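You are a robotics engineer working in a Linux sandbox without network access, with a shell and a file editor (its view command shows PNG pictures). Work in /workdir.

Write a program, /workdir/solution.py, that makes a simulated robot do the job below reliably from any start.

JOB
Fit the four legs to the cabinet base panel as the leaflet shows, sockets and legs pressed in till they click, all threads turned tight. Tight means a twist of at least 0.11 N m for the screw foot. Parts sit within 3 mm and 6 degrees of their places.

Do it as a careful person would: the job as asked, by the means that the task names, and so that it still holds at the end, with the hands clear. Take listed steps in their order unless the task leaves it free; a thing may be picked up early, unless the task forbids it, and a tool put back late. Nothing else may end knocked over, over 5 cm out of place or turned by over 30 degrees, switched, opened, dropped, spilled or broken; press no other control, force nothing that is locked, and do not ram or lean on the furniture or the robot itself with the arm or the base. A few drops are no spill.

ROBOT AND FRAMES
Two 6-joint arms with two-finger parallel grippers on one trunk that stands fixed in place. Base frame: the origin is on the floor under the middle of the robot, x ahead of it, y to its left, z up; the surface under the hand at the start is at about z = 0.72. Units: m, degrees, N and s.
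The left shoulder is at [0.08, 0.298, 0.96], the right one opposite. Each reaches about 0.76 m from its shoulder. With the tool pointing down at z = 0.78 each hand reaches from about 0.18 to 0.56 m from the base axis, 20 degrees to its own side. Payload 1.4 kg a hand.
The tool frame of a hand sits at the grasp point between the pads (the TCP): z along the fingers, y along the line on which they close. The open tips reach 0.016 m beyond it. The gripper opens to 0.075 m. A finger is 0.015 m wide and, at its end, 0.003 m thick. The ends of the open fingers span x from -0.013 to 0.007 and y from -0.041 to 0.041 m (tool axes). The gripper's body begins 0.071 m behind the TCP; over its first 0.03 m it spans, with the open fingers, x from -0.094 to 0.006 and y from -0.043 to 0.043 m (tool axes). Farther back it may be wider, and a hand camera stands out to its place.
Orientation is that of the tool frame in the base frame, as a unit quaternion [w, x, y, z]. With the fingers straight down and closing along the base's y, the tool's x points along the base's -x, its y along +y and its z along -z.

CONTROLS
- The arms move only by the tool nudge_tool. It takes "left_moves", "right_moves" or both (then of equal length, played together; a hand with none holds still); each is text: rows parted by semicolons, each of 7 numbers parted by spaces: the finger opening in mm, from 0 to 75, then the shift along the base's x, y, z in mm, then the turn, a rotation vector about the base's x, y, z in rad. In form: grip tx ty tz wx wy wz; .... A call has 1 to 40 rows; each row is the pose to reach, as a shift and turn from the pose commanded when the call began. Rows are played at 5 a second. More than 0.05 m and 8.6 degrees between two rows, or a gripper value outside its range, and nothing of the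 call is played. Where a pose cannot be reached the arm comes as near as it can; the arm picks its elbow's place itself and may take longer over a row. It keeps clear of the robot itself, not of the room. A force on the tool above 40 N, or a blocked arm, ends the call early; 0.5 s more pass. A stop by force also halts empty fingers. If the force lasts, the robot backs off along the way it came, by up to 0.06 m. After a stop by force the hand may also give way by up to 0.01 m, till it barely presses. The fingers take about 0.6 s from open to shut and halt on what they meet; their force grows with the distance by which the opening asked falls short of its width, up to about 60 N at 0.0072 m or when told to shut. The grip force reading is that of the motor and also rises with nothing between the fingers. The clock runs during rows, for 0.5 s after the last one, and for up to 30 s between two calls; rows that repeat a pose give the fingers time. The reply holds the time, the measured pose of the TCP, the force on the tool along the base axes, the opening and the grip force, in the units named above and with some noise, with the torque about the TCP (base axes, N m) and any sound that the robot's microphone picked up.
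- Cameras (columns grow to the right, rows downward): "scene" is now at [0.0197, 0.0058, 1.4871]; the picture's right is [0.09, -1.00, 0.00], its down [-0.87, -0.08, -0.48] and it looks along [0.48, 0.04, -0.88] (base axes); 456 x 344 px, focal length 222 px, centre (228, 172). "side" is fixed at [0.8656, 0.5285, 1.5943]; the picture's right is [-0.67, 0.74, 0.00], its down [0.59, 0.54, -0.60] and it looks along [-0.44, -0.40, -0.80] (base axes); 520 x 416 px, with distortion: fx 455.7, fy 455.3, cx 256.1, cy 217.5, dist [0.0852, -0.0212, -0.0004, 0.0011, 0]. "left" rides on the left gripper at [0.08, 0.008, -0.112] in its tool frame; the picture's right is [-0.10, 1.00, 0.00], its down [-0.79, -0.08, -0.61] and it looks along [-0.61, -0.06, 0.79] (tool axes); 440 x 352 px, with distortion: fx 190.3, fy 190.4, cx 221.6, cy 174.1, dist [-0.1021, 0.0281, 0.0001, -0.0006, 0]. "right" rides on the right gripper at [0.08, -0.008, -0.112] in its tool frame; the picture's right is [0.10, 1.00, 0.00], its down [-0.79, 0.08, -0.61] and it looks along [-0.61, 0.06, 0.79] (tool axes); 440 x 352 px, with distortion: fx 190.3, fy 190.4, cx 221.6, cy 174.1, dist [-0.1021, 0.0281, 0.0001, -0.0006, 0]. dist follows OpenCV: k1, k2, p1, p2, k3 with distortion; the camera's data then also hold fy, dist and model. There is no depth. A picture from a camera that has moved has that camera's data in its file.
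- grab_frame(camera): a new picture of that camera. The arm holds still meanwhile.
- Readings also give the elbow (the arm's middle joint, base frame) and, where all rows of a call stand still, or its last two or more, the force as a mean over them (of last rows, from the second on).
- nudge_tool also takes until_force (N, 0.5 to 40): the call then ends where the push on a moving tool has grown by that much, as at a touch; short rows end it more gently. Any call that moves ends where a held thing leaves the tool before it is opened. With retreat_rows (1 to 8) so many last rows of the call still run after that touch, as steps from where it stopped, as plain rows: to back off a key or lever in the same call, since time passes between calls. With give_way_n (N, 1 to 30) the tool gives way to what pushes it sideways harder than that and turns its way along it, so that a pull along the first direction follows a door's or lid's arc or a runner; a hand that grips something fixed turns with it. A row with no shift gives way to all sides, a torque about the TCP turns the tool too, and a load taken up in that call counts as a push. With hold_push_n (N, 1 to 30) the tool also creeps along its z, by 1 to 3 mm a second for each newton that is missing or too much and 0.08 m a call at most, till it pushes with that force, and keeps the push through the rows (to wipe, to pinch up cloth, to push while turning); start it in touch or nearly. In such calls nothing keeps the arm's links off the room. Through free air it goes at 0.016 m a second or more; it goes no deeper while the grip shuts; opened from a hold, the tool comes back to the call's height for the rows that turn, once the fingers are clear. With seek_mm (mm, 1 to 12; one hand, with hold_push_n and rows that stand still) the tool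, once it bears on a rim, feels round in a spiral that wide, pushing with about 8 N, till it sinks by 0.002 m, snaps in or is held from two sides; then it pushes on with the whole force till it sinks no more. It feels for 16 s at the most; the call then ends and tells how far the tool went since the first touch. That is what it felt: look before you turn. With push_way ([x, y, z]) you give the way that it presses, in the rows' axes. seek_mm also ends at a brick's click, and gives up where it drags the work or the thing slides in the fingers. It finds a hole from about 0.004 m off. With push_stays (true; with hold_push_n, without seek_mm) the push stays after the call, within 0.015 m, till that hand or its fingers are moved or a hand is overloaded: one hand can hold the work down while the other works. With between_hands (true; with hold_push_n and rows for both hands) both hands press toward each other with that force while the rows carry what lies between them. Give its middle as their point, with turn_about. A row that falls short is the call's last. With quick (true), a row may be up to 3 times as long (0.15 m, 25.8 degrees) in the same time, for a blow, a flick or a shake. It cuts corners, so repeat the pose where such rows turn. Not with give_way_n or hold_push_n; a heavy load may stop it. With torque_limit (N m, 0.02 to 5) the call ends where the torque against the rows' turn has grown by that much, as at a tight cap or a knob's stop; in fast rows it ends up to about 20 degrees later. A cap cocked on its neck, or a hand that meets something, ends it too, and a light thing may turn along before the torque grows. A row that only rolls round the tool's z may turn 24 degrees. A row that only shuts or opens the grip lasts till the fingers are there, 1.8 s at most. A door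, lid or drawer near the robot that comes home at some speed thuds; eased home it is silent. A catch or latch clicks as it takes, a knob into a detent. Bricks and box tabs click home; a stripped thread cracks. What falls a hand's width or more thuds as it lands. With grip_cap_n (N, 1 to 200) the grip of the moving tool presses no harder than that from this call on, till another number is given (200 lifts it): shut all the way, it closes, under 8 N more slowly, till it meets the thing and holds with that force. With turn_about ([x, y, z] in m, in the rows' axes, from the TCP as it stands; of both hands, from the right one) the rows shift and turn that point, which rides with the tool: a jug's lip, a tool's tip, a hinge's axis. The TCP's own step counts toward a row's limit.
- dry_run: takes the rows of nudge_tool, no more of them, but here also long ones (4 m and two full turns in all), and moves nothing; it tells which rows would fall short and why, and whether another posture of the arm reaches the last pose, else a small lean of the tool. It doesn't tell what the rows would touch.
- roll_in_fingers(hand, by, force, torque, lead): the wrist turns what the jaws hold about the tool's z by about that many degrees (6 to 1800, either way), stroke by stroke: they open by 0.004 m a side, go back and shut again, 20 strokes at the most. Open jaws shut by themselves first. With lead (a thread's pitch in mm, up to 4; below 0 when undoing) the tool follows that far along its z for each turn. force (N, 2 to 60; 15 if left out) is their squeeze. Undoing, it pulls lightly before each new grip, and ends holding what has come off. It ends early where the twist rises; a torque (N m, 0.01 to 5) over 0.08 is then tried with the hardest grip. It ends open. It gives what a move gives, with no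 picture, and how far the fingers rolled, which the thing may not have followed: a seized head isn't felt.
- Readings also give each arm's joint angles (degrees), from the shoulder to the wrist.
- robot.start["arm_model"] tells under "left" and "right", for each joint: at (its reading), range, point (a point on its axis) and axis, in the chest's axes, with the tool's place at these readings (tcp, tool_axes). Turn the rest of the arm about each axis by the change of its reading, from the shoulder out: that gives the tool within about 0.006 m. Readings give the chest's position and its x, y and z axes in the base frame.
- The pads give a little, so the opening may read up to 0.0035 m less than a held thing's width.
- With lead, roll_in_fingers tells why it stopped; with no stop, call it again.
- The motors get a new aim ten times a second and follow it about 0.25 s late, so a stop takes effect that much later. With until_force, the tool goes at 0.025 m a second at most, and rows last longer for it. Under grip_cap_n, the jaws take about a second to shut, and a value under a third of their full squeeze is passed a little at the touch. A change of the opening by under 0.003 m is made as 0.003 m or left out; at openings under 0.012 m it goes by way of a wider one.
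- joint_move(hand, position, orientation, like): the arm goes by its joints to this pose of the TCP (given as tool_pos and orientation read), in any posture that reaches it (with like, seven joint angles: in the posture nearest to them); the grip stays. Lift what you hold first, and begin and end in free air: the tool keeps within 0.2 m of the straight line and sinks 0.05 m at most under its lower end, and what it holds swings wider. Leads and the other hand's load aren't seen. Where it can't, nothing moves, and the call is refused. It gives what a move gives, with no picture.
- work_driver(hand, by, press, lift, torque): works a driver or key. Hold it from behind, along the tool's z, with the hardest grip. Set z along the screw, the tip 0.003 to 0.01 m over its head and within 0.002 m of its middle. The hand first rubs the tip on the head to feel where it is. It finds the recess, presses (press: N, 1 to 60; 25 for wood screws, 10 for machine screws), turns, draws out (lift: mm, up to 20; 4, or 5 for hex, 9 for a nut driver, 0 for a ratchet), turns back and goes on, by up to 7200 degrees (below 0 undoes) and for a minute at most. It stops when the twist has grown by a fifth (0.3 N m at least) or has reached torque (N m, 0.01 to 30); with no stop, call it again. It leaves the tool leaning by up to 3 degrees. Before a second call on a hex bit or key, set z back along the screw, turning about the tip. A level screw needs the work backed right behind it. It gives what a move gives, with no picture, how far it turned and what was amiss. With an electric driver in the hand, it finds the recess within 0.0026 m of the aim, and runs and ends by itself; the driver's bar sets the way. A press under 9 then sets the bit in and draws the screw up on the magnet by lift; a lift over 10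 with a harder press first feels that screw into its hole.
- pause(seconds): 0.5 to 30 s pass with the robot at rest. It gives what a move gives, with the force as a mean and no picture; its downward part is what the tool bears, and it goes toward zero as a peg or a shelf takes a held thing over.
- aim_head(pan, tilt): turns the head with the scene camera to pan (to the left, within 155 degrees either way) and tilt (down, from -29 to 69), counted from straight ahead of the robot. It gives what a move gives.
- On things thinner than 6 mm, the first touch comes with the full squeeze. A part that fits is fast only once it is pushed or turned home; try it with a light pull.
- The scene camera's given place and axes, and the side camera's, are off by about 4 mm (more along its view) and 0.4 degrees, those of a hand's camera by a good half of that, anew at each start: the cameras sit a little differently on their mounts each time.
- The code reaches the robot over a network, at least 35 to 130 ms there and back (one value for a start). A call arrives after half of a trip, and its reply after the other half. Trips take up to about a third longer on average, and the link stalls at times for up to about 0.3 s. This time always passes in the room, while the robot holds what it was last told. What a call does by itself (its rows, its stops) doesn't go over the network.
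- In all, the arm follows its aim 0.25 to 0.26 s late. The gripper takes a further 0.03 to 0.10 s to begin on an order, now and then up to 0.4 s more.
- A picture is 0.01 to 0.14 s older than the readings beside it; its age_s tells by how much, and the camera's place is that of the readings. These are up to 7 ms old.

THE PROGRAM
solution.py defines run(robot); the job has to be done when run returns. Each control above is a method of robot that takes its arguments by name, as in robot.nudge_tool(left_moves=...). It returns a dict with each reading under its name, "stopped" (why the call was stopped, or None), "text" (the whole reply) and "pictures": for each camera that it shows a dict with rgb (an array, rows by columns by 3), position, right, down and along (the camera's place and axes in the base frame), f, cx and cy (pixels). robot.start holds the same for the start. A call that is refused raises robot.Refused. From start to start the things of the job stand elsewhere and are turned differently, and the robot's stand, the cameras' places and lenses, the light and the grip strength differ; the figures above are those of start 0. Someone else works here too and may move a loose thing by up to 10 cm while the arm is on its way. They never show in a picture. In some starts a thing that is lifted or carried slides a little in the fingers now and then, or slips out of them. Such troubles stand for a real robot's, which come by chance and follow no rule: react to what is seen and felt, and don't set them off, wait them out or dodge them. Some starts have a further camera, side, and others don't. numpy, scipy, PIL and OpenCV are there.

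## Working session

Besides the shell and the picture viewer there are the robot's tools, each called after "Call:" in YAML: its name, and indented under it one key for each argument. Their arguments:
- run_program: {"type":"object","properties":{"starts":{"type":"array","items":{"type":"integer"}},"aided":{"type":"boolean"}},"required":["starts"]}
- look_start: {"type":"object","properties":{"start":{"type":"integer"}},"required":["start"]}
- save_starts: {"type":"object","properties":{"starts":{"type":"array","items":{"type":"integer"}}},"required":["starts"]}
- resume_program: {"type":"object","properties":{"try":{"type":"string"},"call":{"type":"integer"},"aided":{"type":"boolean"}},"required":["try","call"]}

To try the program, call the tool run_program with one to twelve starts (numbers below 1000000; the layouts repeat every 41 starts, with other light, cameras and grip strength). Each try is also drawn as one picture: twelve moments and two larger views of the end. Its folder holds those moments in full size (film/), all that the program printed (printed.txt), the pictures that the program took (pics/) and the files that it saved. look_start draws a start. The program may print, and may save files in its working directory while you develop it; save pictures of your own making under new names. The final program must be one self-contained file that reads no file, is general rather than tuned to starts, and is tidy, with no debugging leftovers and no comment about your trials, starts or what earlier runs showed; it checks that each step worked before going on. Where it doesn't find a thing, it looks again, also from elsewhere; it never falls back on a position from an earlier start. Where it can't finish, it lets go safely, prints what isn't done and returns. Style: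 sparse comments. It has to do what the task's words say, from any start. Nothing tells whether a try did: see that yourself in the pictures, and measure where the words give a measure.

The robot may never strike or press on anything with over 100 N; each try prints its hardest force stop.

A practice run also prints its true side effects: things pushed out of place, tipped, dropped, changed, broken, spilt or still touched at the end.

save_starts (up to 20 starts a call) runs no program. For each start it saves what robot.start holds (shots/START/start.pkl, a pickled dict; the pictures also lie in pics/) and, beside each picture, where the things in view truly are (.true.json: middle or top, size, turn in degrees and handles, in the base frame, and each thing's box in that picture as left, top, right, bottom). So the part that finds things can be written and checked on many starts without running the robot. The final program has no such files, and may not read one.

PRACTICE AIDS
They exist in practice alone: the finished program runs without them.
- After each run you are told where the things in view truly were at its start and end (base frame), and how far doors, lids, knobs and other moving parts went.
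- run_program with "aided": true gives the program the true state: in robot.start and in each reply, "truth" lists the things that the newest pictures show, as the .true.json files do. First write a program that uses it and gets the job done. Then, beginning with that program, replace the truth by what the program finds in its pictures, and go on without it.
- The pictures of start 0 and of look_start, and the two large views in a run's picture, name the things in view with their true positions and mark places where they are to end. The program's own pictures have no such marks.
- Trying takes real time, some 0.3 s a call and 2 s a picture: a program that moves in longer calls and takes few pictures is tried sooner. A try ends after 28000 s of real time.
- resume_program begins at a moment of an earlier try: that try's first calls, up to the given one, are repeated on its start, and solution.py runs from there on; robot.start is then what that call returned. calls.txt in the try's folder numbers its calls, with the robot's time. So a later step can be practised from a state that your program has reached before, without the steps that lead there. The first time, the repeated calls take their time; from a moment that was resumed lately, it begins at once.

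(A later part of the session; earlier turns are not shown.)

```bash
cd /workdir; cat src/j_hands.py
```

```text
# ---------------------------------------------------------------- handling

def confirm(arm, part):
    """Look at the part once more and correct its pose."""
    view, others = arm.look(part.slab), arm.rig.bodies(part)
    held = fit_body(part, [view], others, close_to(part.pose, 0.001, 0.001, (0.1 if part.plumb else 1) * RAD), (6, 4, 3, 2, 2))
    if share(held) < 0.4:
        arm.rig.parts.remove(part)
        raise Setback(f'the {part.shape.name} is not where it was seen')
    return held


def after_contact(arm, slab):
    calibration = arm.rig.calibration
    calibration.jolt(arm.side)
    for i in range(3):
        if i == slab or calibration.slab(i).distance(arm.pose[:3, 3]) < 0.05:
            calibration.loosen(i, 0.0015, 0.7 * RAD)


def descend(arm, tool):
    """Go the last stretch slowly, and give up at a touch."""
    for force in (12, 18):
        reply = arm.line(tool, step=0.005, until_force=force)
        if not reply['stopped'] or np.linalg.norm(gap(arm.pose, tool)[:3]) < 0.002:
            return arm.settle(tool)
    raise Setback('the fingers met something on their way down')


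def take(arm, part, hold):
    rig, shape = arm.rig, part.shape
    arm.travel(backed(part.pose @ hold, HOVER), WIDTH[shape] + SPARE)
    confirm(arm, part)
    arm.line(backed(part.pose @ hold, 0.025), step=0.012)
    descend(arm, part.pose @ hold)
    confirm(arm, part)
    arm.settle(part.pose @ hold, 0.001)
    pose = inv(arm.pose) @ part.pose
    arm.set_grip(0, grip_cap_n=200)
    rig.parts.remove(part)
    if abs(arm.opening + 0.001 - WIDTH[shape]) > 0.004:
        raise Setback(f'the fingers did not close on the {shape.name} as they should')
    point = carry(pose, hold[:3, 3] * UP)
    centred = shift(y=-point[1]) @ swing(np.cross(pose[:3, 2], unit(pose[:3, 2] * [1, 0, 1])), point)
    arm.held = Body(shape, centred @ pose)
    after_contact(arm, part.slab)
    arm.line(shift(z=0.045) @ arm.pose, step=0.012)
    look_in_hand(arm)


def look_in_hand(arm, slab=None):
    """See how the held part sits. It may have slid or swung, but stays midway between the pads."""
    view, guess, others = arm.look(slab), arm.held.pose, arm.rig.bodies()
    point = carry(inv(guess), PAD) * UP
    view.held = []

    def fit(start, axes, spread, swung):
        def prior(pose):
            P = inv(view.tool) @ pose
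            slide = rotate(view.tool, carry(P, point) - carry(guess, point)) @ axes / spread
            spun = dot(gap(guess, P)[3:], guess[:3, 2]) / RAD
            return np.r_[slide, (P - guess)[:3, 2] / swung, spun, carry(P, point)[1] / 0.0005, P[1, 2] / (0.7 * RAD)]

        body = Body(arm.held.shape, start)
        return fit_body(body, [view], others, prior, (5, 3, 2, 2)), inv(view.tool) @ body.pose

    sight = leaning(unit(carry(view.tool, PAD) - view.eye))
    held, pose = fit(view.tool @ guess, sight, [0.001, 0.001, 0.0002], 0.2 * RAD)
    moved = np.linalg.norm(carry(pose, point) - carry(guess, point)) > 0.0015
    for sag, swung in [(0, 0)] + [(s, a) for s in (0, 0.006, 0.012) for a in (0, -12, 12) if s or a]:
        start = shift(z=-sag) @ view.tool @ swing([0, swung * RAD, 0], PAD) @ guess
        slid = fit(start, np.eye(3), [0.0007, 0.0007, 0.004], 4 * RAD)
        if share(slid[0]) > share(held) + (-0.03 if moved else 0.07):
            (held, pose), moved = slid, False
        if share(held) > 0.6:
            break
    if share(held) < 0.35:
        raise Setback(f'the {arm.held.shape.name} cannot be made out in the hand')
    arm.held = Body(arm.held.shape, pose)
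    return held


def above(arm, goal, height):
    """The tool pose that holds the part so high over its goal."""
    return shift(z=height) @ goal.pose @ inv(arm.held.pose)


def height_over(arm, goal):
    return (arm.pose @ arm.held.pose - goal.pose)[2, 3]


def push_down(arm, force, rows, **options):
    return arm.play([arm.read] * rows, hold_push_n=force, push_way=[0, 0, -1], **options)


def set_in(arm, goal):
    """Lower the held part into its seat; where it lands on the rim, try again a little to one side."""
    entry = ENTRY[goal.shape]
    arm.travel(above(arm, goal, entry + 0.025))
    look_in_hand(arm, 0)
    for ahead, aside in 0.0018 * np.array([(0, 0), (1, 0), (-1, 0), (0, 1), (0, -1), (2, 0), (-2, 0)]):
        arm.line(above(arm, goal, entry + 0.005), step=0.012)
        look_in_hand(arm, 0)
        sight = unit((goal.middle - carry(arm.pose, arm.mount[:3, 3])) * [1, 1, 0])
        arm.settle(shift(*ahead * sight + aside * np.cross(UP, sight)) @ above(arm, goal, entry + 0.003), 0.0005)
        for force, rows in ((4, 8 + round(entry / 0.003)), (9, 5)):
            push_down(arm, force, rows)
            if height_over(arm, goal) < 0.55 * entry:
                return
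        arm.line(shift(z=0.02) @ arm.pose, step=0.008)
        after_contact(arm, 0)
    raise Setback(f'the {goal.shape.name} did not go in')


def lean(arm, posture, give, before, force):
    """Go from one downward force to another, each joint led by as much as it will give, so that the push stays plumb."""
    aims = arm.chain.forward(posture + np.outer(np.linspace(before, force, abs(force - before) // 3 + 2), give))[0]
    return arm.play([*aims[1:], aims[-1]], start=aims[0])


def press_home(arm, clicks):
    posture, force = arm.chain.inverse(arm.read), 0
    give = arm.chain.give(posture, (arm.read @ arm.held.pose)[:3, 3])
    while arm.rig.clicks == clicks and force < 48:
        before, force = force, max(force + 6, 12)
        if lean(arm, posture, give, before, force)['stopped']:
            break
    else:
        lean(arm, posture, give, force, 0)
    push_down(arm, 1, 5)
    if arm.rig.clicks == clicks:
        arm.line(shift(z=0.05) @ arm.pose, step=0.008)
        after_contact(arm, 0)
        raise Setback(f'the {arm.held.shape.name} did not click')


def let_go(arm, goal):
    arm.held = None
    arm.rig.parts.append(goal)
    arm.set_grip(WIDTH[goal.shape] + SPARE)
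    arm.line(backed(arm.pose, 0.045), step=0.015)
    after_contact(arm, goal.slab)


def set_down(arm, goal):
    """Stand or lay the held part on the table, then see how it has come to rest."""
    arm.travel(above(arm, goal, 0.03))
    look_in_hand(arm)
    arm.line(above(arm, goal, 0.005), step=0.01)
    arm.settle(above(arm, goal, 0.004), 0.001)
    push_down(arm, 2, 8)
    let_go(arm, goal)
    arm.rig.parts.remove(goal)
    inspect(arm.rig, goal.middle * [1, 1, 0] + (arm.rig.calibration.table + 0.022) * UP)


def carry_out(move):
    arm, goal = move.arm, move.goal
    take(arm, move.part, move.hold)
    if goal.seat is None:
        return set_down(arm, goal)
    clicks = arm.rig.clicks
    set_in(arm, goal)
    if goal.shape is not FOOT:
        press_home(arm, clicks)
        goal.fast = True
    let_go(arm, goal)


# ---------------------------------------------------------------- screwing

THREAD = THREAD_TURNS * 2 * np.pi


def sunk(angle):
    return shift(z=-LEAD * np.asarray(angle) / (2 * np.pi))


def best_stroke(rig, foot):
    """Arm, pitch, first azimuth and length of the best clockwise stroke at a foot."""
    step, best = 5 * RAD, (0, None)
    azimuths, pitches = np.arange(72) * step, np.arange(0, 56, 5) * RAD
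    lowest = Body(FOOT, sunk(THREAD - min(foot.turned, THREAD)) @ foot.pose)
    for arm in rig.arms:
        tools = lowest.pose @ shift(z=-0.002) @ grasp(FOOT, azimuths[None], pitches[:, None])
        for pitch, costs in zip(pitches, hand_cost(rig, arm, lowest, tools, foot, (0, 0.012))):
            run = 0
            for k in range(2 * len(azimuths)):
                run = run + 1 if costs[k % len(azimuths)] < 3.2 else 0
                length = min(run - 1, 32) * step
                worth = length - 0.5 * pitch - 3 * max(pitch - 42 * RAD, 0) * length / np.pi
                best = max(best, (worth, (arm, pitch, k * step - (run - 1) * step / 2 + length / 2, length)),
                           key=lambda option: option[0])
    if best[1] is None:
        raise Setback('no room to turn the foot')
    return best[1]


def twist(arm, foot, angle, step, torque):
    """Turn the gripped foot clockwise, following its thread. Gives the angle made and whether the twist rose."""
    start, steps = arm.pose, np.linspace(0, angle, 40)[1:]
    poses = sunk(steps) @ swing(np.outer(-steps, UP), foot.pose[:3, 3]) @ start
    reply = arm.line(*poses, angle=step, torque_limit=torque)
    turned = -gap(start, arm.pose)[5]
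    foot.pose = sunk(min(foot.turned + turned, THREAD) - min(foot.turned, THREAD)) @ foot.pose
    foot.turned += turned
    return turned, 'torque' in str(reply['stopped'])


def thread_left(arm, foot):
    """The angle by which a foot is still to be turned, judged by its height in a picture."""
    view, body = arm.look(0), Body(FOOT, foot.pose)
    home = sunk(THREAD - min(foot.turned, THREAD)) @ foot.pose
    fits = []
    for height in (0, 0.004, 0.008):
        body.pose = shift(z=height) @ home
        held = fit_body(body, [view], arm.rig.bodies(foot), close_to(body.pose, 0.0005, 0.003, 0.2 * RAD), (3, 2, 2))
        fits.append((held[0], (body.pose - home)[2, 3] / LEAD * 2 * np.pi))
    return max(fits)[1]


def screw_tight(rig, foot):
    """Turn the foot stroke by stroke till it is down and withstands a second, slow twist."""
    arm, pitch, first, length = best_stroke(rig, foot)
    opening, jams = WIDTH[FOOT] + SPARE + 0.003, 0

    def tool(azimuth):
        return foot.pose @ shift(z=-0.002) @ grasp(FOOT, azimuth, pitch)

    arm.travel(backed(tool(first), 0.025), opening)
    arm.look(0)
    descend(arm, tool(first))
    while foot.turned < 1.7 * THREAD and jams < 4:
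        arm.look(0)
        arm.settle(tool(first))
        arm.set_grip(0, grip_cap_n=12)
        if abs(arm.opening - WIDTH[FOOT]) > 0.005:
            break
        slow = foot.turned + length > THREAD - 30 * RAD
        turned, rose = twist(arm, foot, length, (4 if slow else 8) * RAD, 0.2)
        stuck = False
        if rose and length - turned > 6 * RAD:
            more, rose = twist(arm, foot, 8 * RAD, 1 * RAD, 0.1)
            turned, stuck = turned + more, rose and more < 3 * RAD
        arm.set_grip(opening)
        after_contact(arm, 0)
        if stuck and foot.turned > THREAD - 90 * RAD and thread_left(arm, foot) < 360 * RAD:
            foot.fast = True
            arm.line(backed(arm.pose, 0.04), step=0.015)
            return
        jams += stuck
        arm.line(*tool(np.linspace(first - turned, first, 30)), tool(first))
    rig.parts.remove(foot)
    raise Setback('the foot does not get tight')
```

```bash
cd /workdir; cat src/e_arm.py
```

```text
# ---------------------------------------------------------------- arms

class Setback(Exception):
    """A step did not work; the job goes on after a new look."""


OPEN = 0.075
FLIPPED = spin(np.pi, 1)
ROBOT_BED = Body(Shape('bed', [Solid((0.3, 0.46), -0.3, 0)], [loop(ring(4), 0, 1)], ANY), shift(-0.135, 0, 0.875))


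def blend(A, B, f):
    return nudged(A, np.multiply.outer(f, gap(A, B)))


def step_sizes(poses):
    """Distance and angle from each pose to the next."""
    cos = (np.einsum('nij,nij->n', poses[1:, :3, :3], poses[:-1, :3, :3]) - 1) / 2
    return np.linalg.norm(np.diff(poses[:, :3, 3], axis=0), axis=1), np.arccos(np.clip(cos, -1, 1))


class Arm:
    def __init__(self, rig, side):
        self.rig, self.side, start = rig, side, rig.robot.start
        self.chain = Chain(start['arm_model'][side], np.array(start['chest position']))
        self.outward = 1 if side == 'left' else -1
        self.given_mount = inv(self.read) @ camera_pose(start['pictures'][side])
        self.mount = true_mount(start['pictures'][side], self.given_mount, self.opening)
        self.grip, self.held, self.parked = OPEN, None, False

    @property
    def read(self):
        return frame(from_quaternion(self.reading('orientation')), self.reading('tool_pos'))

    @property
    def pose(self):
        return self.rig.calibration.true_pose(self.side, self.chain, self.read)

    @property
    def opening(self):
        return self.reading('gripper_width')

    def reading(self, name):
        return np.array(self.rig.last[f'{self.side}_{name}'], float)

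    def to_read(self, pose):
        return self.rig.calibration.read_pose(self.side, self.chain, pose)

    def joints(self, pose):
        return self.chain.inverse(self.to_read(pose))

    def strain(self, pose):
        """Cost of a posture, high near the joints' limits and infinite beyond them."""
        slack = self.chain.slack(self.joints(pose)) / RAD
        return np.where(slack > 0, np.maximum(1 - slack / 25, 0) ** 2 + 3 * np.maximum(1 - slack / 5, 0), np.inf)

    def outline(self):
        points = hand_points(max(self.grip, self.opening))
        return np.vstack([points, self.held.surface]) if self.held else points

    def play(self, reads, grips=None, start=None, **options):
        """Run poses (as the arm reads them) as the rows of one call, counted from start or from where it is."""
        before = self.read
        start = before if start is None else start
        grips = np.broadcast_to(self.grip if grips is None else grips, len(reads))
        rows = '; '.join(' '.join(f'{v:.5f}' for v in (1000 * g, *gap(start, T) * np.repeat([1000, 1], 3)))
                         for T, g in zip(reads, grips))
        reply = self.rig.call('nudge_tool', **{f'{self.side}_moves': rows}, **options)
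        self.grip, self.parked = float(grips[-1]), False
        moved = gap(before, self.read)
        self.rig.calibration.fade(self.side, np.linalg.norm(moved[:3]) + 0.15 * np.linalg.norm(moved[3:]))
        if self.held and self.opening < 0.75 * WIDTH[self.held.shape]:
            name, self.held = self.held.shape.name, None
            raise Setback(f'the {name} slipped out of the fingers')
        return reply

    def paced(self, reads, step, angle):
        """Rows along a path that keep to these steps, hurry no joint and end softly, lest the links swing."""
        path = np.array([self.read, *reads])
        counts = (np.max(np.divide(step_sizes(path), [[step], [angle]]), 0) * 3 + 1).astype(int)
        path = np.vstack([path[:1]] + [blend(A, B, np.arange(1, n + 1) / n) for A, B, n in zip(path, path[1:], counts)])
        joints = np.abs(np.diff(self.chain.inverse(path), axis=0)).max(1)
        effort = np.r_[0, np.cumsum(np.max(np.divide([*step_sizes(path), joints], [[step], [angle], [9 * RAD]]), 0) + 1e-9)]
        marks = effort[-1] - np.r_[0, 0.12, 0.5, np.arange(1.2, effort[-1])]
        at = np.interp(marks[marks > 0][::-1], effort, np.arange(len(path))) - 1e-9
        return [blend(path[int(k)], path[int(k) + 1], k % 1) for k in np.maximum(at, 0)]

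    def follow(self, reads, step=0.045, angle=8 * RAD, grip=None, **options):
        while len(reads):
            rows = self.paced(reads, step, angle)
            count = min(40, np.sum(np.cumsum(step_sizes(np.array([self.read] + rows))[1]) < 172 * RAD))
            reply = self.play(rows[:count], grip, **options)
            reads = [] if reply['stopped'] else rows[count:]
        return reply

    def line(self, *poses, **options):
        return self.follow(self.to_read(np.array(poses)), **options)

    def settle(self, pose, within=0.0007):
        for _ in range(3):
            miss = gap(self.pose, pose)
            if np.linalg.norm(miss[:3] * [1, 1, 0.5]) < within and np.linalg.norm(miss[3:]) < 0.6 * RAD:
                break
            self.line(blend(self.pose, pose, 0.7 if np.linalg.norm(miss[:3]) < 0.002 else 1), step=0.02)

    def set_grip(self, opening, **options):
        return self.play([self.read], opening, **options)

    def route(self, goal):
        """Joint-space path to the goal that keeps clear of everything, by way of raised postures if need be."""
        def raised(q, k):
            return np.clip(q + np.array([0, -9, 0, 9, 0, 0]) * k * RAD, *self.chain.LIMITS)

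        def clearance(q):
            tools = self.rig.calibration.true_pose(self.side, self.chain, self.chain.forward(q)[0])
            return self.rig.headroom(carry(tools, outline)).min(-1)

        outline = self.outline()
        first, last = self.chain.inverse(self.read), self.joints(goal)
        ends = clearance(np.array([first, last])) - 0.003
        best = (-np.inf, None)
        for a, b in ((0, 0), (1, 0), (0, 1), (1, 1), (2, 1), (1, 2), (2, 2), (3, 3), (4, 4)):
            stops = [first] + [raised(q, k) for q, k in ((first, a), (last, b)) if k] + [last]
            path = np.vstack([np.linspace(p, q, int(np.abs(q - p).max() / (2 * RAD)) + 2)[1:] for p, q in zip(stops, stops[1:])])
            away = np.abs(path[:, None] - [first, last]).max(-1)
            spare = (clearance(path) - np.minimum((ends + 0.04 * away).min(1), 0.025)).min()
            best = max(best, (spare, path), key=lambda option: option[0])
            if spare > 0:
                break
        if best[0] < -0.015:
            raise Setback('no clear way for the hand')
        return self.chain.forward(best[1])[0]

    def travel(self, goal, grip=None):
        for other in self.rig.arms:
            if other is not self:
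                other.park()
        reply = self.follow(self.route(goal), grip=grip)
        if np.linalg.norm(self.pose[:3, 3] - goal[:3, 3]) > 0.02:
            raise Setback(f"the {self.side} hand stopped on its way ({reply['stopped']})")

    def park(self):
        if not self.parked:
            self.parked = True
            try:
                self.travel(shift(*self.chain.base + [0.05, 0.19 * self.outward, 0.04]) @ spin(self.outward * 70 * RAD) @ FLIPPED)
            finally:
                self.parked = True

    def snap(self):
        """Take a picture and refine the calibration with the slabs in it."""
        calibration = self.rig.calibration
        view = View(self.rig.call('grab_frame', camera=self.side)['pictures'][self.side])
        read = view.pose @ inv(self.given_mount)

        def locate():
            view.tool = calibration.true_pose(self.side, self.chain, read)
            view.pose = view.tool @ self.mount
            view.held = [Body(self.held.shape, view.tool @ self.held.pose)] if self.held else []

        locate()
        view.block_gripper(view.tool, self.opening)
        slopes = calibration.arm_slopes(self.side, self.chain, read, view.eye)
        view.support = calibration.absorb(view, locate, slopes, self.rig.parts)
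        return view

    def look(self, slab=None):
        """A view in which the given slab is found, if need be some way off."""
        calibration = self.rig.calibration
        before = calibration.x.copy(), calibration.cov.copy()
        for doubt, least in ((0, 0.6), (0.004, 0.6), (0.012, 0.5)):
            if doubt:
                calibration.loosen(slab, doubt, 8 * doubt)
                calibration.jolt(self.side)
            view = self.snap()
            if slab not in view.support or share(view.support[slab]) > least:
                return view
            calibration.x, calibration.cov = before[0].copy(), before[1].copy()
        raise Setback(f'the {calibration.SHAPES[slab].name} is not where it was')

    def viewpoint(self, target, distance, earlier, along):
        """Cost and tool pose for seeing a point ahead of the fingertips, from another side than the earlier views."""
        axes = leaning(ball_of_axes(12 * RAD, 48 * RAD))[:, None]
        tools = (frame(axes) @ spin(np.arange(0, 360, 15) * RAD) @ FLIPPED).reshape(-1, 4, 4)
        sight = rotate(tools @ self.mount, unit(np.array([0, -0.42, 1])))
        tools[:, :3, 3] = target - distance * sight - rotate(tools, self.mount[:3, 3])
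        cost = self.strain(tools) + ((angle_between(sight, -UP) - 25 * RAD) / (20 * RAD)) ** 2
        cost += 0.3 * np.abs(self.joints(tools) - self.chain.inverse(self.read))[:, 3:].max(1)
        for view in earlier:
            cost += 4 * np.maximum(1 - angle_between(sight, target - view.eye) / (40 * RAD), 0)
        if along is not None:
            cost += 8 * np.maximum(1 - np.abs(dot(sight, along)) / 0.6, 0)
        best = np.argsort(cost)[:250]
        room = self.rig.headroom(carry(tools[best], self.outline())).min(1)
        cost = np.where(room > 0.02, cost[best], np.inf)
        for body in self.rig.bodies():
            if body.distance(target) > 0.012:
                cost += 3 * body.hides(target + 0 * sight[best], target - distance * sight[best])
        return cost.min(), tools[best[cost.argmin()]]

    def look_at(self, target, distance, earlier=(), along=None, slab=None):
        for farther in (1, 1.15, 1.35, 1.7):
            cost, tool = self.viewpoint(target, distance * farther, earlier, along)
            if np.isfinite(cost):
                self.travel(tool, OPEN)
                return self.look(slab)
        raise Setback('no place to look from')
```

```bash
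cd /workdir; cat src/a_geom.py src/b_shapes.py
```

```text
"""Fit four sockets, four legs and four screw feet to the cabinet base panel."""
from copy import copy
from itertools import permutations

import cv2
import numpy as np

RAD = np.pi / 180
UP = np.array([0.0, 0.0, 1.0])


# ---------------------------------------------------------------- geometry

def unit(v):
    return v / np.maximum(np.linalg.norm(v, axis=-1, keepdims=True), 1e-12)


def dot(a, b):
    return (a * b).sum(-1)


def turn(w):
    """Rotation matrices of rotation vectors."""
    w = np.asarray(w, float)
    angle = np.linalg.norm(w, axis=-1)[..., None, None]
    k = np.cross(np.eye(3), unit(w)[..., None, :])
    return np.eye(3) + np.sin(angle) * k + (1 - np.cos(angle)) * (k @ k)


def rotvec(R):
    return cv2.Rodrigues(np.ascontiguousarray(R[:3, :3]))[0].ravel()


def frame(R=np.eye(3), p=(0.0, 0.0, 0.0)):
    R, p = np.asarray(R, float), np.asarray(p, float)
    T = np.zeros(np.broadcast_shapes(R.shape[:-2], p.shape[:-1]) + (4, 4))
    T[..., :3, :3], T[..., :3, 3], T[..., 3, 3] = R, p, 1
    return T


def shift(x=0.0, y=0.0, z=0.0):
    return frame(p=np.stack(np.broadcast_arrays(x, y, z), -1))


def spin(angle, axis=2):
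    return frame(turn(np.multiply.outer(angle, np.eye(3)[axis])))


def swing(w, point):
    """Turn by the rotation vector w about a point."""
    R = turn(w)
    return frame(R, point - (R @ np.asarray(point)[..., None])[..., 0])


def inv(T):
    R = np.swapaxes(T[..., :3, :3], -1, -2)
    return frame(R, -(R @ T[..., :3, 3:])[..., 0])


def rotate(T, P):
    return np.asarray(P, float) @ np.swapaxes(T[..., :3, :3], -1, -2)


def carry(T, P):
    P = np.asarray(P, float)
    return rotate(T, P) + (T[..., None, :3, 3] if P.ndim > 1 else T[..., :3, 3])


def nudged(T, x):
    """T shifted by x[:3] and turned in place by x[3:], both in the outer axes."""
    return frame(turn(x[..., 3:]) @ T[..., :3, :3], T[..., :3, 3] + x[..., :3])


def gap(A, B):
    """The six numbers that nudge A onto B."""
    return np.r_[B[:3, 3] - A[:3, 3], rotvec(B[:3, :3] @ A[:3, :3].T)]


def angle_between(a, b):
    return np.arccos(np.clip(dot(unit(a), unit(b)), -1, 1))


def leaning(axis):
    """The least rotation that takes z onto the axis."""
    side = np.cross(UP, axis) + [1e-9, 0, 0]
    return turn(unit(side) * angle_between(UP, axis)[..., None])


def from_quaternion(q):
    q = unit(np.asarray(q, float))
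    return turn(unit(q[1:]) * 2 * np.arctan2(np.linalg.norm(q[1:]), q[0]))


def ring(n):
    a = np.arange(n) * 2 * np.pi / n
    return np.stack([np.cos(a), np.sin(a), 0 * a], 1)


def ball_of_axes(step, most):
    """Directions about step apart, up to the angle most from upright."""
    out = [UP[None]]
    for lean in np.arange(step, most + 1e-6, step):
        around = ring(max(1, round(2 * np.pi * np.sin(lean) / step)))
        out.append(np.sin(lean) * around + np.cos(lean) * UP)
    return np.vstack(out)


class Solid:
    """A cylinder (half has one number) or box (two) between two heights of its own frame."""

    def __init__(self, half, low, high, at=(0.0, 0.0), flare=0.0):
        self.round, self.flare = np.isscalar(half), flare
        self.half = np.array([half, half] if self.round else half, float)
        self.middle = np.array([*at, (low + high) / 2])
        self.size = np.r_[self.half, (high - low) / 2]

    def distance(self, P):
        d = np.abs(P - self.middle)
        if self.round:
            d = np.stack([np.hypot(d[..., 0], d[..., 1]), d[..., 2]], -1) - self.size[1:]
        else:
            d = d - self.size
        return np.linalg.norm(np.maximum(d, 0), axis=-1) + np.minimum(d.max(-1), 0)

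    def hides(self, P, eye, slack=0.0):
        """Whether the solid, shrunk by slack, lies between the points and the eye."""
        o, d, size = P - self.middle, eye - P + 1e-12, self.size - slack
        a, b = (-size - o) / d, (size - o) / d
        near = np.maximum(np.minimum(a, b).max(-1), 0)
        far = np.minimum(np.maximum(a, b).min(-1), 1)
        if self.round:
            o, d = o[..., :2], d[..., :2]
            dd = dot(d, d)
            mid = -dot(o, d) / dd
            reach = mid ** 2 - (dot(o, o) - size[0] ** 2) / dd
            root = np.sqrt(np.maximum(reach, 0))
            near, far = np.maximum(near, mid - root), np.minimum(far, mid + root)
        return near < far

    def corners(self):
        around = ring(16) if self.round else np.array([[1, 1, 0], [1, -1, 0], [-1, -1, 0], [-1, 1, 0]])
        return np.vstack([(around + s * UP) * self.size for s in (-1, 1)]) + self.middle


# ---------------------------------------------------------------- arm model

class Chain:
    """Closed-form kinematics. Joints: heading, shoulder, elbow, pitch, side bend, roll."""

    LIMITS = np.array([[-140, -80, 39, -84, -80, -114], [140, 110, 170, 84, 80, 114]]) * RAD
    SOFTNESS = np.array([0.24, 0.24, 0.25, 1.9, 2.0, 1.9]) * RAD

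    def __init__(self, model, chest):
        point, axis = np.array(model['point']), unit(np.array(model['axis']) + 1e-12)
        at, tcp, axes = np.array(model['at']) * RAD, np.array(model['tcp']), np.array(model['tool_axes'])
        self.base = np.array([point[0, 0], point[0, 1], point[1, 2]]) + chest
        self.offset = np.linalg.norm((point[1] - point[0])[:2])
        upper, fore = point[3] - point[1], point[4] - point[3]
        self.upper, self.fore = np.linalg.norm(upper), np.linalg.norm(fore)
        self.crook = at[3] - angle_between(upper, fore)
        wrist = point[5] + axis[5] * dot(point[6] - point[5], axis[5])
        self.neck = np.linalg.norm(wrist - point[4])
        self.reach = axes @ (tcp - wrist) * [1, 0, 1]

    def forward(self, q):
        """Tool pose, and a point and the axis of each joint."""
        head, shoulder, elbow, pitch, bend, roll = np.moveaxis(q, -1, 0)[..., None]
        out = np.concatenate([np.cos(head), np.sin(head), 0 * head], -1)
        side = np.cross(UP, out)

        def way(a):
            return np.sin(a) * out + np.cos(a) * UP

        s = self.base + self.offset * out
        e = s + self.upper * way(shoulder)
        f = e + self.fore * way(shoulder + elbow - self.crook)
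        d = way(shoulder + elbow + pitch)
        w = f + self.neck * d
        z = np.cos(bend) * d + np.sin(bend) * side
        x0 = np.cross(side, d)
        x = np.cos(roll) * x0 + np.sin(roll) * np.cross(z, x0)
        R = np.stack([x, np.cross(z, x), z], -1)
        points = np.stack([self.base + 0 * s, s, e, f, w, w], -2)
        axes = np.stack([UP + 0 * s, side, side, side, -x0, z], -2)
        return frame(R, w + R @ self.reach), points, axes

    def inverse(self, T):
        R = T[..., :3, :3]
        x, z = R[..., 0], R[..., 2]
        w = T[..., :3, 3] - R @ self.reach - self.base
        out = unit(w * [1, 1, 0])
        side = np.cross(UP, out)
        slope = np.arctan2(-dot(z, out), -z[..., 2]) + np.pi
        r = dot(w, out) - self.offset - self.neck * np.sin(slope)
        h = w[..., 2] - self.neck * np.cos(slope)
        cos = (r * r + h * h - self.upper ** 2 - self.fore ** 2) / (2 * self.upper * self.fore)
        fold = np.arccos(np.clip(cos, -1, 1))
        shoulder = np.arctan2(r, h) - np.arctan2(self.fore * np.sin(fold), self.upper + self.fore * np.cos(fold))
        elbow = fold + self.crook
        x0 = np.cross(side, np.sin(slope)[..., None] * out + np.cos(slope)[..., None] * UP)
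        roll = np.arctan2(dot(x, np.cross(z, x0)), dot(x, x0))
        return np.stack([np.arctan2(w[..., 1], w[..., 0]), shoulder, elbow, slope - shoulder - elbow,
                         np.arcsin(np.clip(dot(z, side), -1, 1)), roll], -1)

    def slack(self, q):
        """Angle to the nearest joint limit; below zero the pose is out of reach."""
        return np.minimum(q - self.LIMITS[0], self.LIMITS[1] - q).min(-1)

    def give(self, q, point):
        """How far each joint yields for each newton with which the hand presses down at a point."""
        _, points, axes = self.forward(q)
        return dot(np.cross(point - points, -UP), axes) * self.SOFTNESS

    def gravity(self, T, points, axes):
        """Rough weight moment at each joint, N m."""
        centres = [(points[..., 1, :] + points[..., 2, :]) / 2, (points[..., 2, :] + points[..., 3, :]) / 2,
                   points[..., 3, :], points[..., 4, :], carry(T, [-0.03, 0, -0.1])]
        moment = 0
        for k, (weight, centre) in enumerate(zip((13, 10, 5, 4, 8), centres)):
            lever = np.cross(centre[..., None, :] - points, -UP)
            moment = moment + weight * dot(lever, axes) * (np.arange(6) <= k + 1)
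        return moment


# ---------------------------------------------------------------- shapes

# How an edge shows: weights of the rise in (grey, red less blue) going outward; zeros for either way.
ANY, DARK_INSIDE, DARK_OUTSIDE, WOOD_INSIDE = (0, 0), (1, 0), (-1, 0), (-0.4, -1)


def loop(points, z, cap, hole=False):
    """Samples of a closed rim: place, tangent, the normals of its two faces, and whether it rims a hole."""
    P = points + z * UP
    tangent = unit(np.roll(P, -1, 0) - np.roll(P, 1, 0))
    wall = np.cross(tangent, UP) * (-1 if hole else 1)
    return P, tangent, np.tile(cap * UP, (len(P), 1)), wall, np.full(len(P), hole)


def rounded_box(a, b, corner, step):
    fine = ring(720)[:, :2]
    path = np.sign(fine + 1e-9) * [a - corner, b - corner] + corner * fine
    path = np.vstack([path, path[:1]])
    along = np.r_[0, np.cumsum(np.linalg.norm(np.diff(path, axis=0), axis=1))]
    at = np.linspace(0, along[-1], round(along[-1] / step), endpoint=False)
    return np.stack([np.interp(at, along, path[:, 0]), np.interp(at, along, path[:, 1]), 0 * at], 1)


class Shape:
    """A rigid thing with its origin in the middle of its top face and z up."""

    def __init__(self, name, solids, rims, outline):
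        self.name, self.solids, self.outline = name, solids, outline
        self.rims = [np.concatenate(column) for column in zip(*rims)]
        self.corners = np.vstack([s.corners() for s in solids])
        self.surface = np.vstack([np.linspace(*np.split(s.corners(), 2), int(s.size[2] / 0.008) + 2).reshape(-1, 3) for s in solids])
        self.length = -self.corners[:, 2].min()
        self.middle = -self.length / 2 * UP
        self.radius = np.linalg.norm(self.corners - self.middle, axis=1).max()

    def distance(self, P):
        return np.min([s.distance(P) for s in self.solids], 0)

    def hides(self, P, eye, slack=0.0):
        return np.any([s.hides(P, eye, slack) for s in self.solids], 0)

    def edges(self, eye):
        """Edge samples seen from eye (..., 3): place, tangent, outward direction, style and weight."""
        eye = eye[..., None, :]
        P, tangent, cap, wall, hole = (a + np.zeros(eye.shape[:-2] + a.shape) for a in self.rims)
        top = dot(cap, unit(eye - P)) > 0.08
        seen = np.where(hole > 0, top, top | (dot(wall, eye - P) > 0))
        bulge = wall + cap * (1 - hole[..., None])
        for s in (s for s in self.solids if s.round and s.size[2] > 0.004):
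            n = max(2, round(2 * s.size[2] / 0.0025))
            heights = s.middle + np.outer((np.arange(n) + 0.5) / n * 2 - 1, UP) * s.size
            toward = (eye - s.middle) * [1, 1, 0]
            cos = np.minimum(s.size[0] / np.linalg.norm(toward + 1e-9, axis=-1, keepdims=True), 1)
            for side in (-1, 1):
                out = cos * unit(toward) + side * np.sqrt(1 - cos ** 2) * np.cross(UP, unit(toward)) + 0 * heights
                flank = heights + (s.size[0] + s.flare * (s.middle[2] + s.size[2] - heights[:, 2:])) * out
                P, tangent = np.concatenate([P, flank], -2), np.concatenate([tangent, UP - s.flare * out], -2)
                bulge, hole = np.concatenate([bulge, out], -2), np.concatenate([hole, 0 * out[..., 0]], -1)
                seen = np.concatenate([seen, (cos < 1)[..., 0] & np.ones(n, bool)], -1)
        ray = unit(eye - P)
        across = np.cross(tangent, ray)
        outward = unit(across) * np.where(dot(across, bulge) < 0, -1, 1)[..., None]
        seen &= ~self.hides(P + 0.0004 * outward * (1 - hole[..., None]) + 0.001 * ray, eye, 0.0003)
        rim = (hole == 0) & ~self.hides(P + 0.001 * outward - 0.2 * ray, eye)
        style = np.where((hole > 0)[..., None], DARK_OUTSIDE, np.where(rim[..., None], self.outline, ANY))
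        weight = seen * np.linalg.norm(across, axis=-1) * np.where(rim | (hole > 0), 1, 0.5)
        return P, tangent, outward, style, weight


CUP, CUP_BORE, CUP_DEPTH, PLATE_UNDER, DOWEL = 0.0203, 0.0174, 0.0236, 0.0276, 0.016
TUBE, TUBE_BORE, LEG_LENGTH, BEAD = 0.016, 0.0125, 0.085, -0.0505
DISC, DISC_THICK, STEM, FOOT_LENGTH = 0.024, 0.012, 0.010, 0.034


def make_shapes():
    plate = rounded_box(0.0278, 0.0228, 0.0082, 0.0025)
    dowels = [(-DOWEL, 0), (DOWEL, 0)]
    socket = Shape(
        'socket',
        [Solid(CUP, -CUP_DEPTH, 0, flare=0.03), Solid((0.028, 0.018), -PLATE_UNDER, -CUP_DEPTH),
         Solid((0.023, 0.023), -PLATE_UNDER, -CUP_DEPTH)] + [Solid(0.004, -0.038, -PLATE_UNDER, at) for at in dowels],
        [loop(CUP * ring(48), 0, 1), loop(CUP_BORE * ring(40), 0, 1, True), loop(plate, -CUP_DEPTH, 1),
         loop(plate, -PLATE_UNDER, -1)] + [loop(0.004 * ring(10) + [*at, 0], -0.038, -1) for at in dowels],
        DARK_INSIDE)
    leg = Shape(
        'leg', [Solid(TUBE, -LEG_LENGTH, 0)],
        [loop(TUBE * ring(38), 0, 1), loop(TUBE_BORE * ring(30), 0, 1, True), loop(TUBE * ring(38), -LEG_LENGTH, -1)],
        ANY)
    lobes = ring(60) * (DISC - 0.0015 * np.abs(np.sin(np.arange(60) * np.pi / 5)))[:, None]
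    foot = Shape(
        'foot', [Solid(DISC - 0.001, -DISC_THICK, 0), Solid(STEM, -FOOT_LENGTH, -DISC_THICK)],
        [loop(lobes, 0, 1), loop(lobes, -DISC_THICK, -1), loop(STEM * ring(28), -FOOT_LENGTH, -1)],
        DARK_INSIDE)
    return socket, leg, foot


SOCKET, LEG, FOOT = make_shapes()


class Slab(Shape):
    """The panel or a parts board, with pairs of dowel holes around the given seats."""

    def __init__(self, name, half, thick, seats, outline):
        self.half, self.seats = np.array(half), np.array([[*s, 0] for s in seats])
        holes = [loop(0.004 * ring(8) + seat + [d, 0, 0], 0, 1, True) for seat in self.seats for d in (-DOWEL, DOWEL)]
        super().__init__(name, [Solid(half, -thick, 0)], [loop(rounded_box(*half, 0.0002, 0.006), 0, 1)] + holes, outline)

    def edges(self, eye):
        P, tangent, _, wall, hole = self.rims
        style = np.where(hole[:, None], DARK_OUTSIDE, self.outline)
        straight = np.abs(tangent).max(1) > 0.999
        return P, tangent, wall, style, (hole | straight) * 1.0


PANEL = Slab('panel', (0.18, 0.11), 0.018, [(x, y) for x in (-0.13, 0.13) for y in (-0.062, 0.062)], DARK_OUTSIDE)
BOARD = Slab('board', (0.08, 0.13), 0.027, [(-0.04, -0.088), (0.04, -0.088)], WOOD_INSIDE)
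BOARD_SLOTS = [(shape, shift(x, y, z)) for x in (-0.04, 0.04)
               for shape, y, z in ((SOCKET, -0.088, PLATE_UNDER), (FOOT, 0, 0.014), (LEG, 0.088, 0.063))]
HOLE = {SOCKET: 0.0, LEG: 0.019, FOOT: 0.013}

# In the leaflet's order: a part's top over the panel once it is set in, and how deep it has gone in by then.
SET_HEIGHT = {SOCKET: 0.028, LEG: 0.090, FOOT: 0.113}
ENTRY = {SOCKET: 0.0104, LEG: 0.023, FOOT: 0.011}
WIDTH = {SOCKET: 2 * CUP, LEG: 2 * TUBE, FOOT: 2 * DISC}
LEAD, THREAD_TURNS = 0.003, 3

# A finger in slices, tool axes: z, x of its near and far edge, thickness.
FINGER = np.array([[0.016, 0.004, -0.008, 0.003], [0.004, 0.004, -0.018, 0.006], [-0.010, 0.004, -0.029, 0.011],
                   [-0.047, 0.004, -0.062, 0.025], [-0.060, 0.004, -0.088, 0.027]])


def finger_edges(opening):
    """The outer and inner outline of both fingers as the hand's camera sees them, in the tool frame."""
    lines = (([5, 4.1, 14], [5, 7.0, -2], 8, 1), ([5, 5.5, -2], [5, 20.9, -40], 16, 1), ([-8, 0.1, 14], [-50, 2.1, -35], 20, -1))
    edges = []
    for side in (-1, 1):
        for first, last, n, outward in lines:
            P = (np.linspace(first, last, n) / 1000 + [0, opening / 2, 0]) * [1, side, 1]
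            edges.append((P, unit(np.gradient(P, axis=0)), np.tile([0, outward * side, 0], (n, 1)),
                          np.tile(DARK_INSIDE, (n, 1)), np.ones(n)))
    return [np.concatenate(column) for column in zip(*edges)]


def finger_slices(opening, side, slices=FINGER):
    return np.array([[[x, side * (opening / 2 + y), z] for x in (near, far) for y in (0, thick)]
                     for z, near, far, thick in slices])


def hand_points(opening):
    """Points that outline the fingers, the hand's body, its camera and the wrist."""
    zs = np.array([0.016, 0.010, 0.004, -0.004, -0.012, -0.022, -0.034, -0.047, -0.060])
    slices = np.stack([np.interp(-zs, -FINGER[:, 0], FINGER[:, k]) for k in range(4)], 1)
    fingers = np.vstack([finger_slices(opening, side, slices) for side in (-1, 1)])
    between = [fingers[:, :2] * f + fingers[:, 2:] * (1 - f) for f in (0.33, 0.67)]
    body = [[x, y, z] for x in (0.006, -0.025, -0.06, -0.094) for y in (-0.05, -0.017, 0.017, 0.05) for z in (-0.06, -0.09)]
    camera = [[x, y, z] for x in (0.066, 0.104) for y in (-0.024, 0, 0.024) for z in (-0.102, -0.14)] + [[0.035, 0, -0.115]]
    wrist = [0.04 * ring(8) + [-0.044, 0, z] for z in (-0.12, -0.16, -0.2)] + [0.045 * ring(6) + [-0.085, 0, -0.14]]
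    return np.vstack([a.reshape(-1, 3) for a in (fingers, *between)] + [body, camera] + wrist)


class Body:
    def __init__(self, shape, pose):
        self.shape, self.pose = shape, pose

    @property
    def middle(self):
        return carry(self.pose, self.shape.middle)

    @property
    def axis(self):
        return self.pose[:3, 2]

    @property
    def plumb(self):
        return abs(self.axis[2]) > np.cos(0.6 * RAD)

    @property
    def surface(self):
        return carry(self.pose, self.shape.surface)

    def distance(self, P):
        T = self.pose
        return self.shape.distance((P - T[:3, 3]) @ T[:3, :3])

    def hides(self, P, eye, slack=0.0):
        T = self.pose
        return self.shape.hides((P - T[:3, 3]) @ T[:3, :3], (eye - T[:3, 3]) @ T[:3, :3], slack)

    def edges(self, eye):
        T = self.pose
        P, tangent, outward, style, weight = self.shape.edges(carry(inv(T), eye))
        seen = weight > 0.1
        return carry(T, P[seen]), rotate(T, tangent[seen]), rotate(T, outward[seen]), style[seen], weight[seen]


class Part(Body):
    """A body whose pose follows the slab that it rides on, or else the table."""

    def __init__(self, shape, pose, calibration, slab=None, seat=None):
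        self.calibration, self.slab, self.seat = calibration, slab, seat
        self.turned, self.fast = 0.0, False
        super().__init__(shape, pose)

    @property
    def base(self):
        return shift(z=self.calibration.table) if self.slab is None else self.calibration.slab(self.slab).pose

    @property
    def pose(self):
        return self.base @ self.local

    @pose.setter
    def pose(self, pose):
        self.local = inv(self.base) @ pose
```

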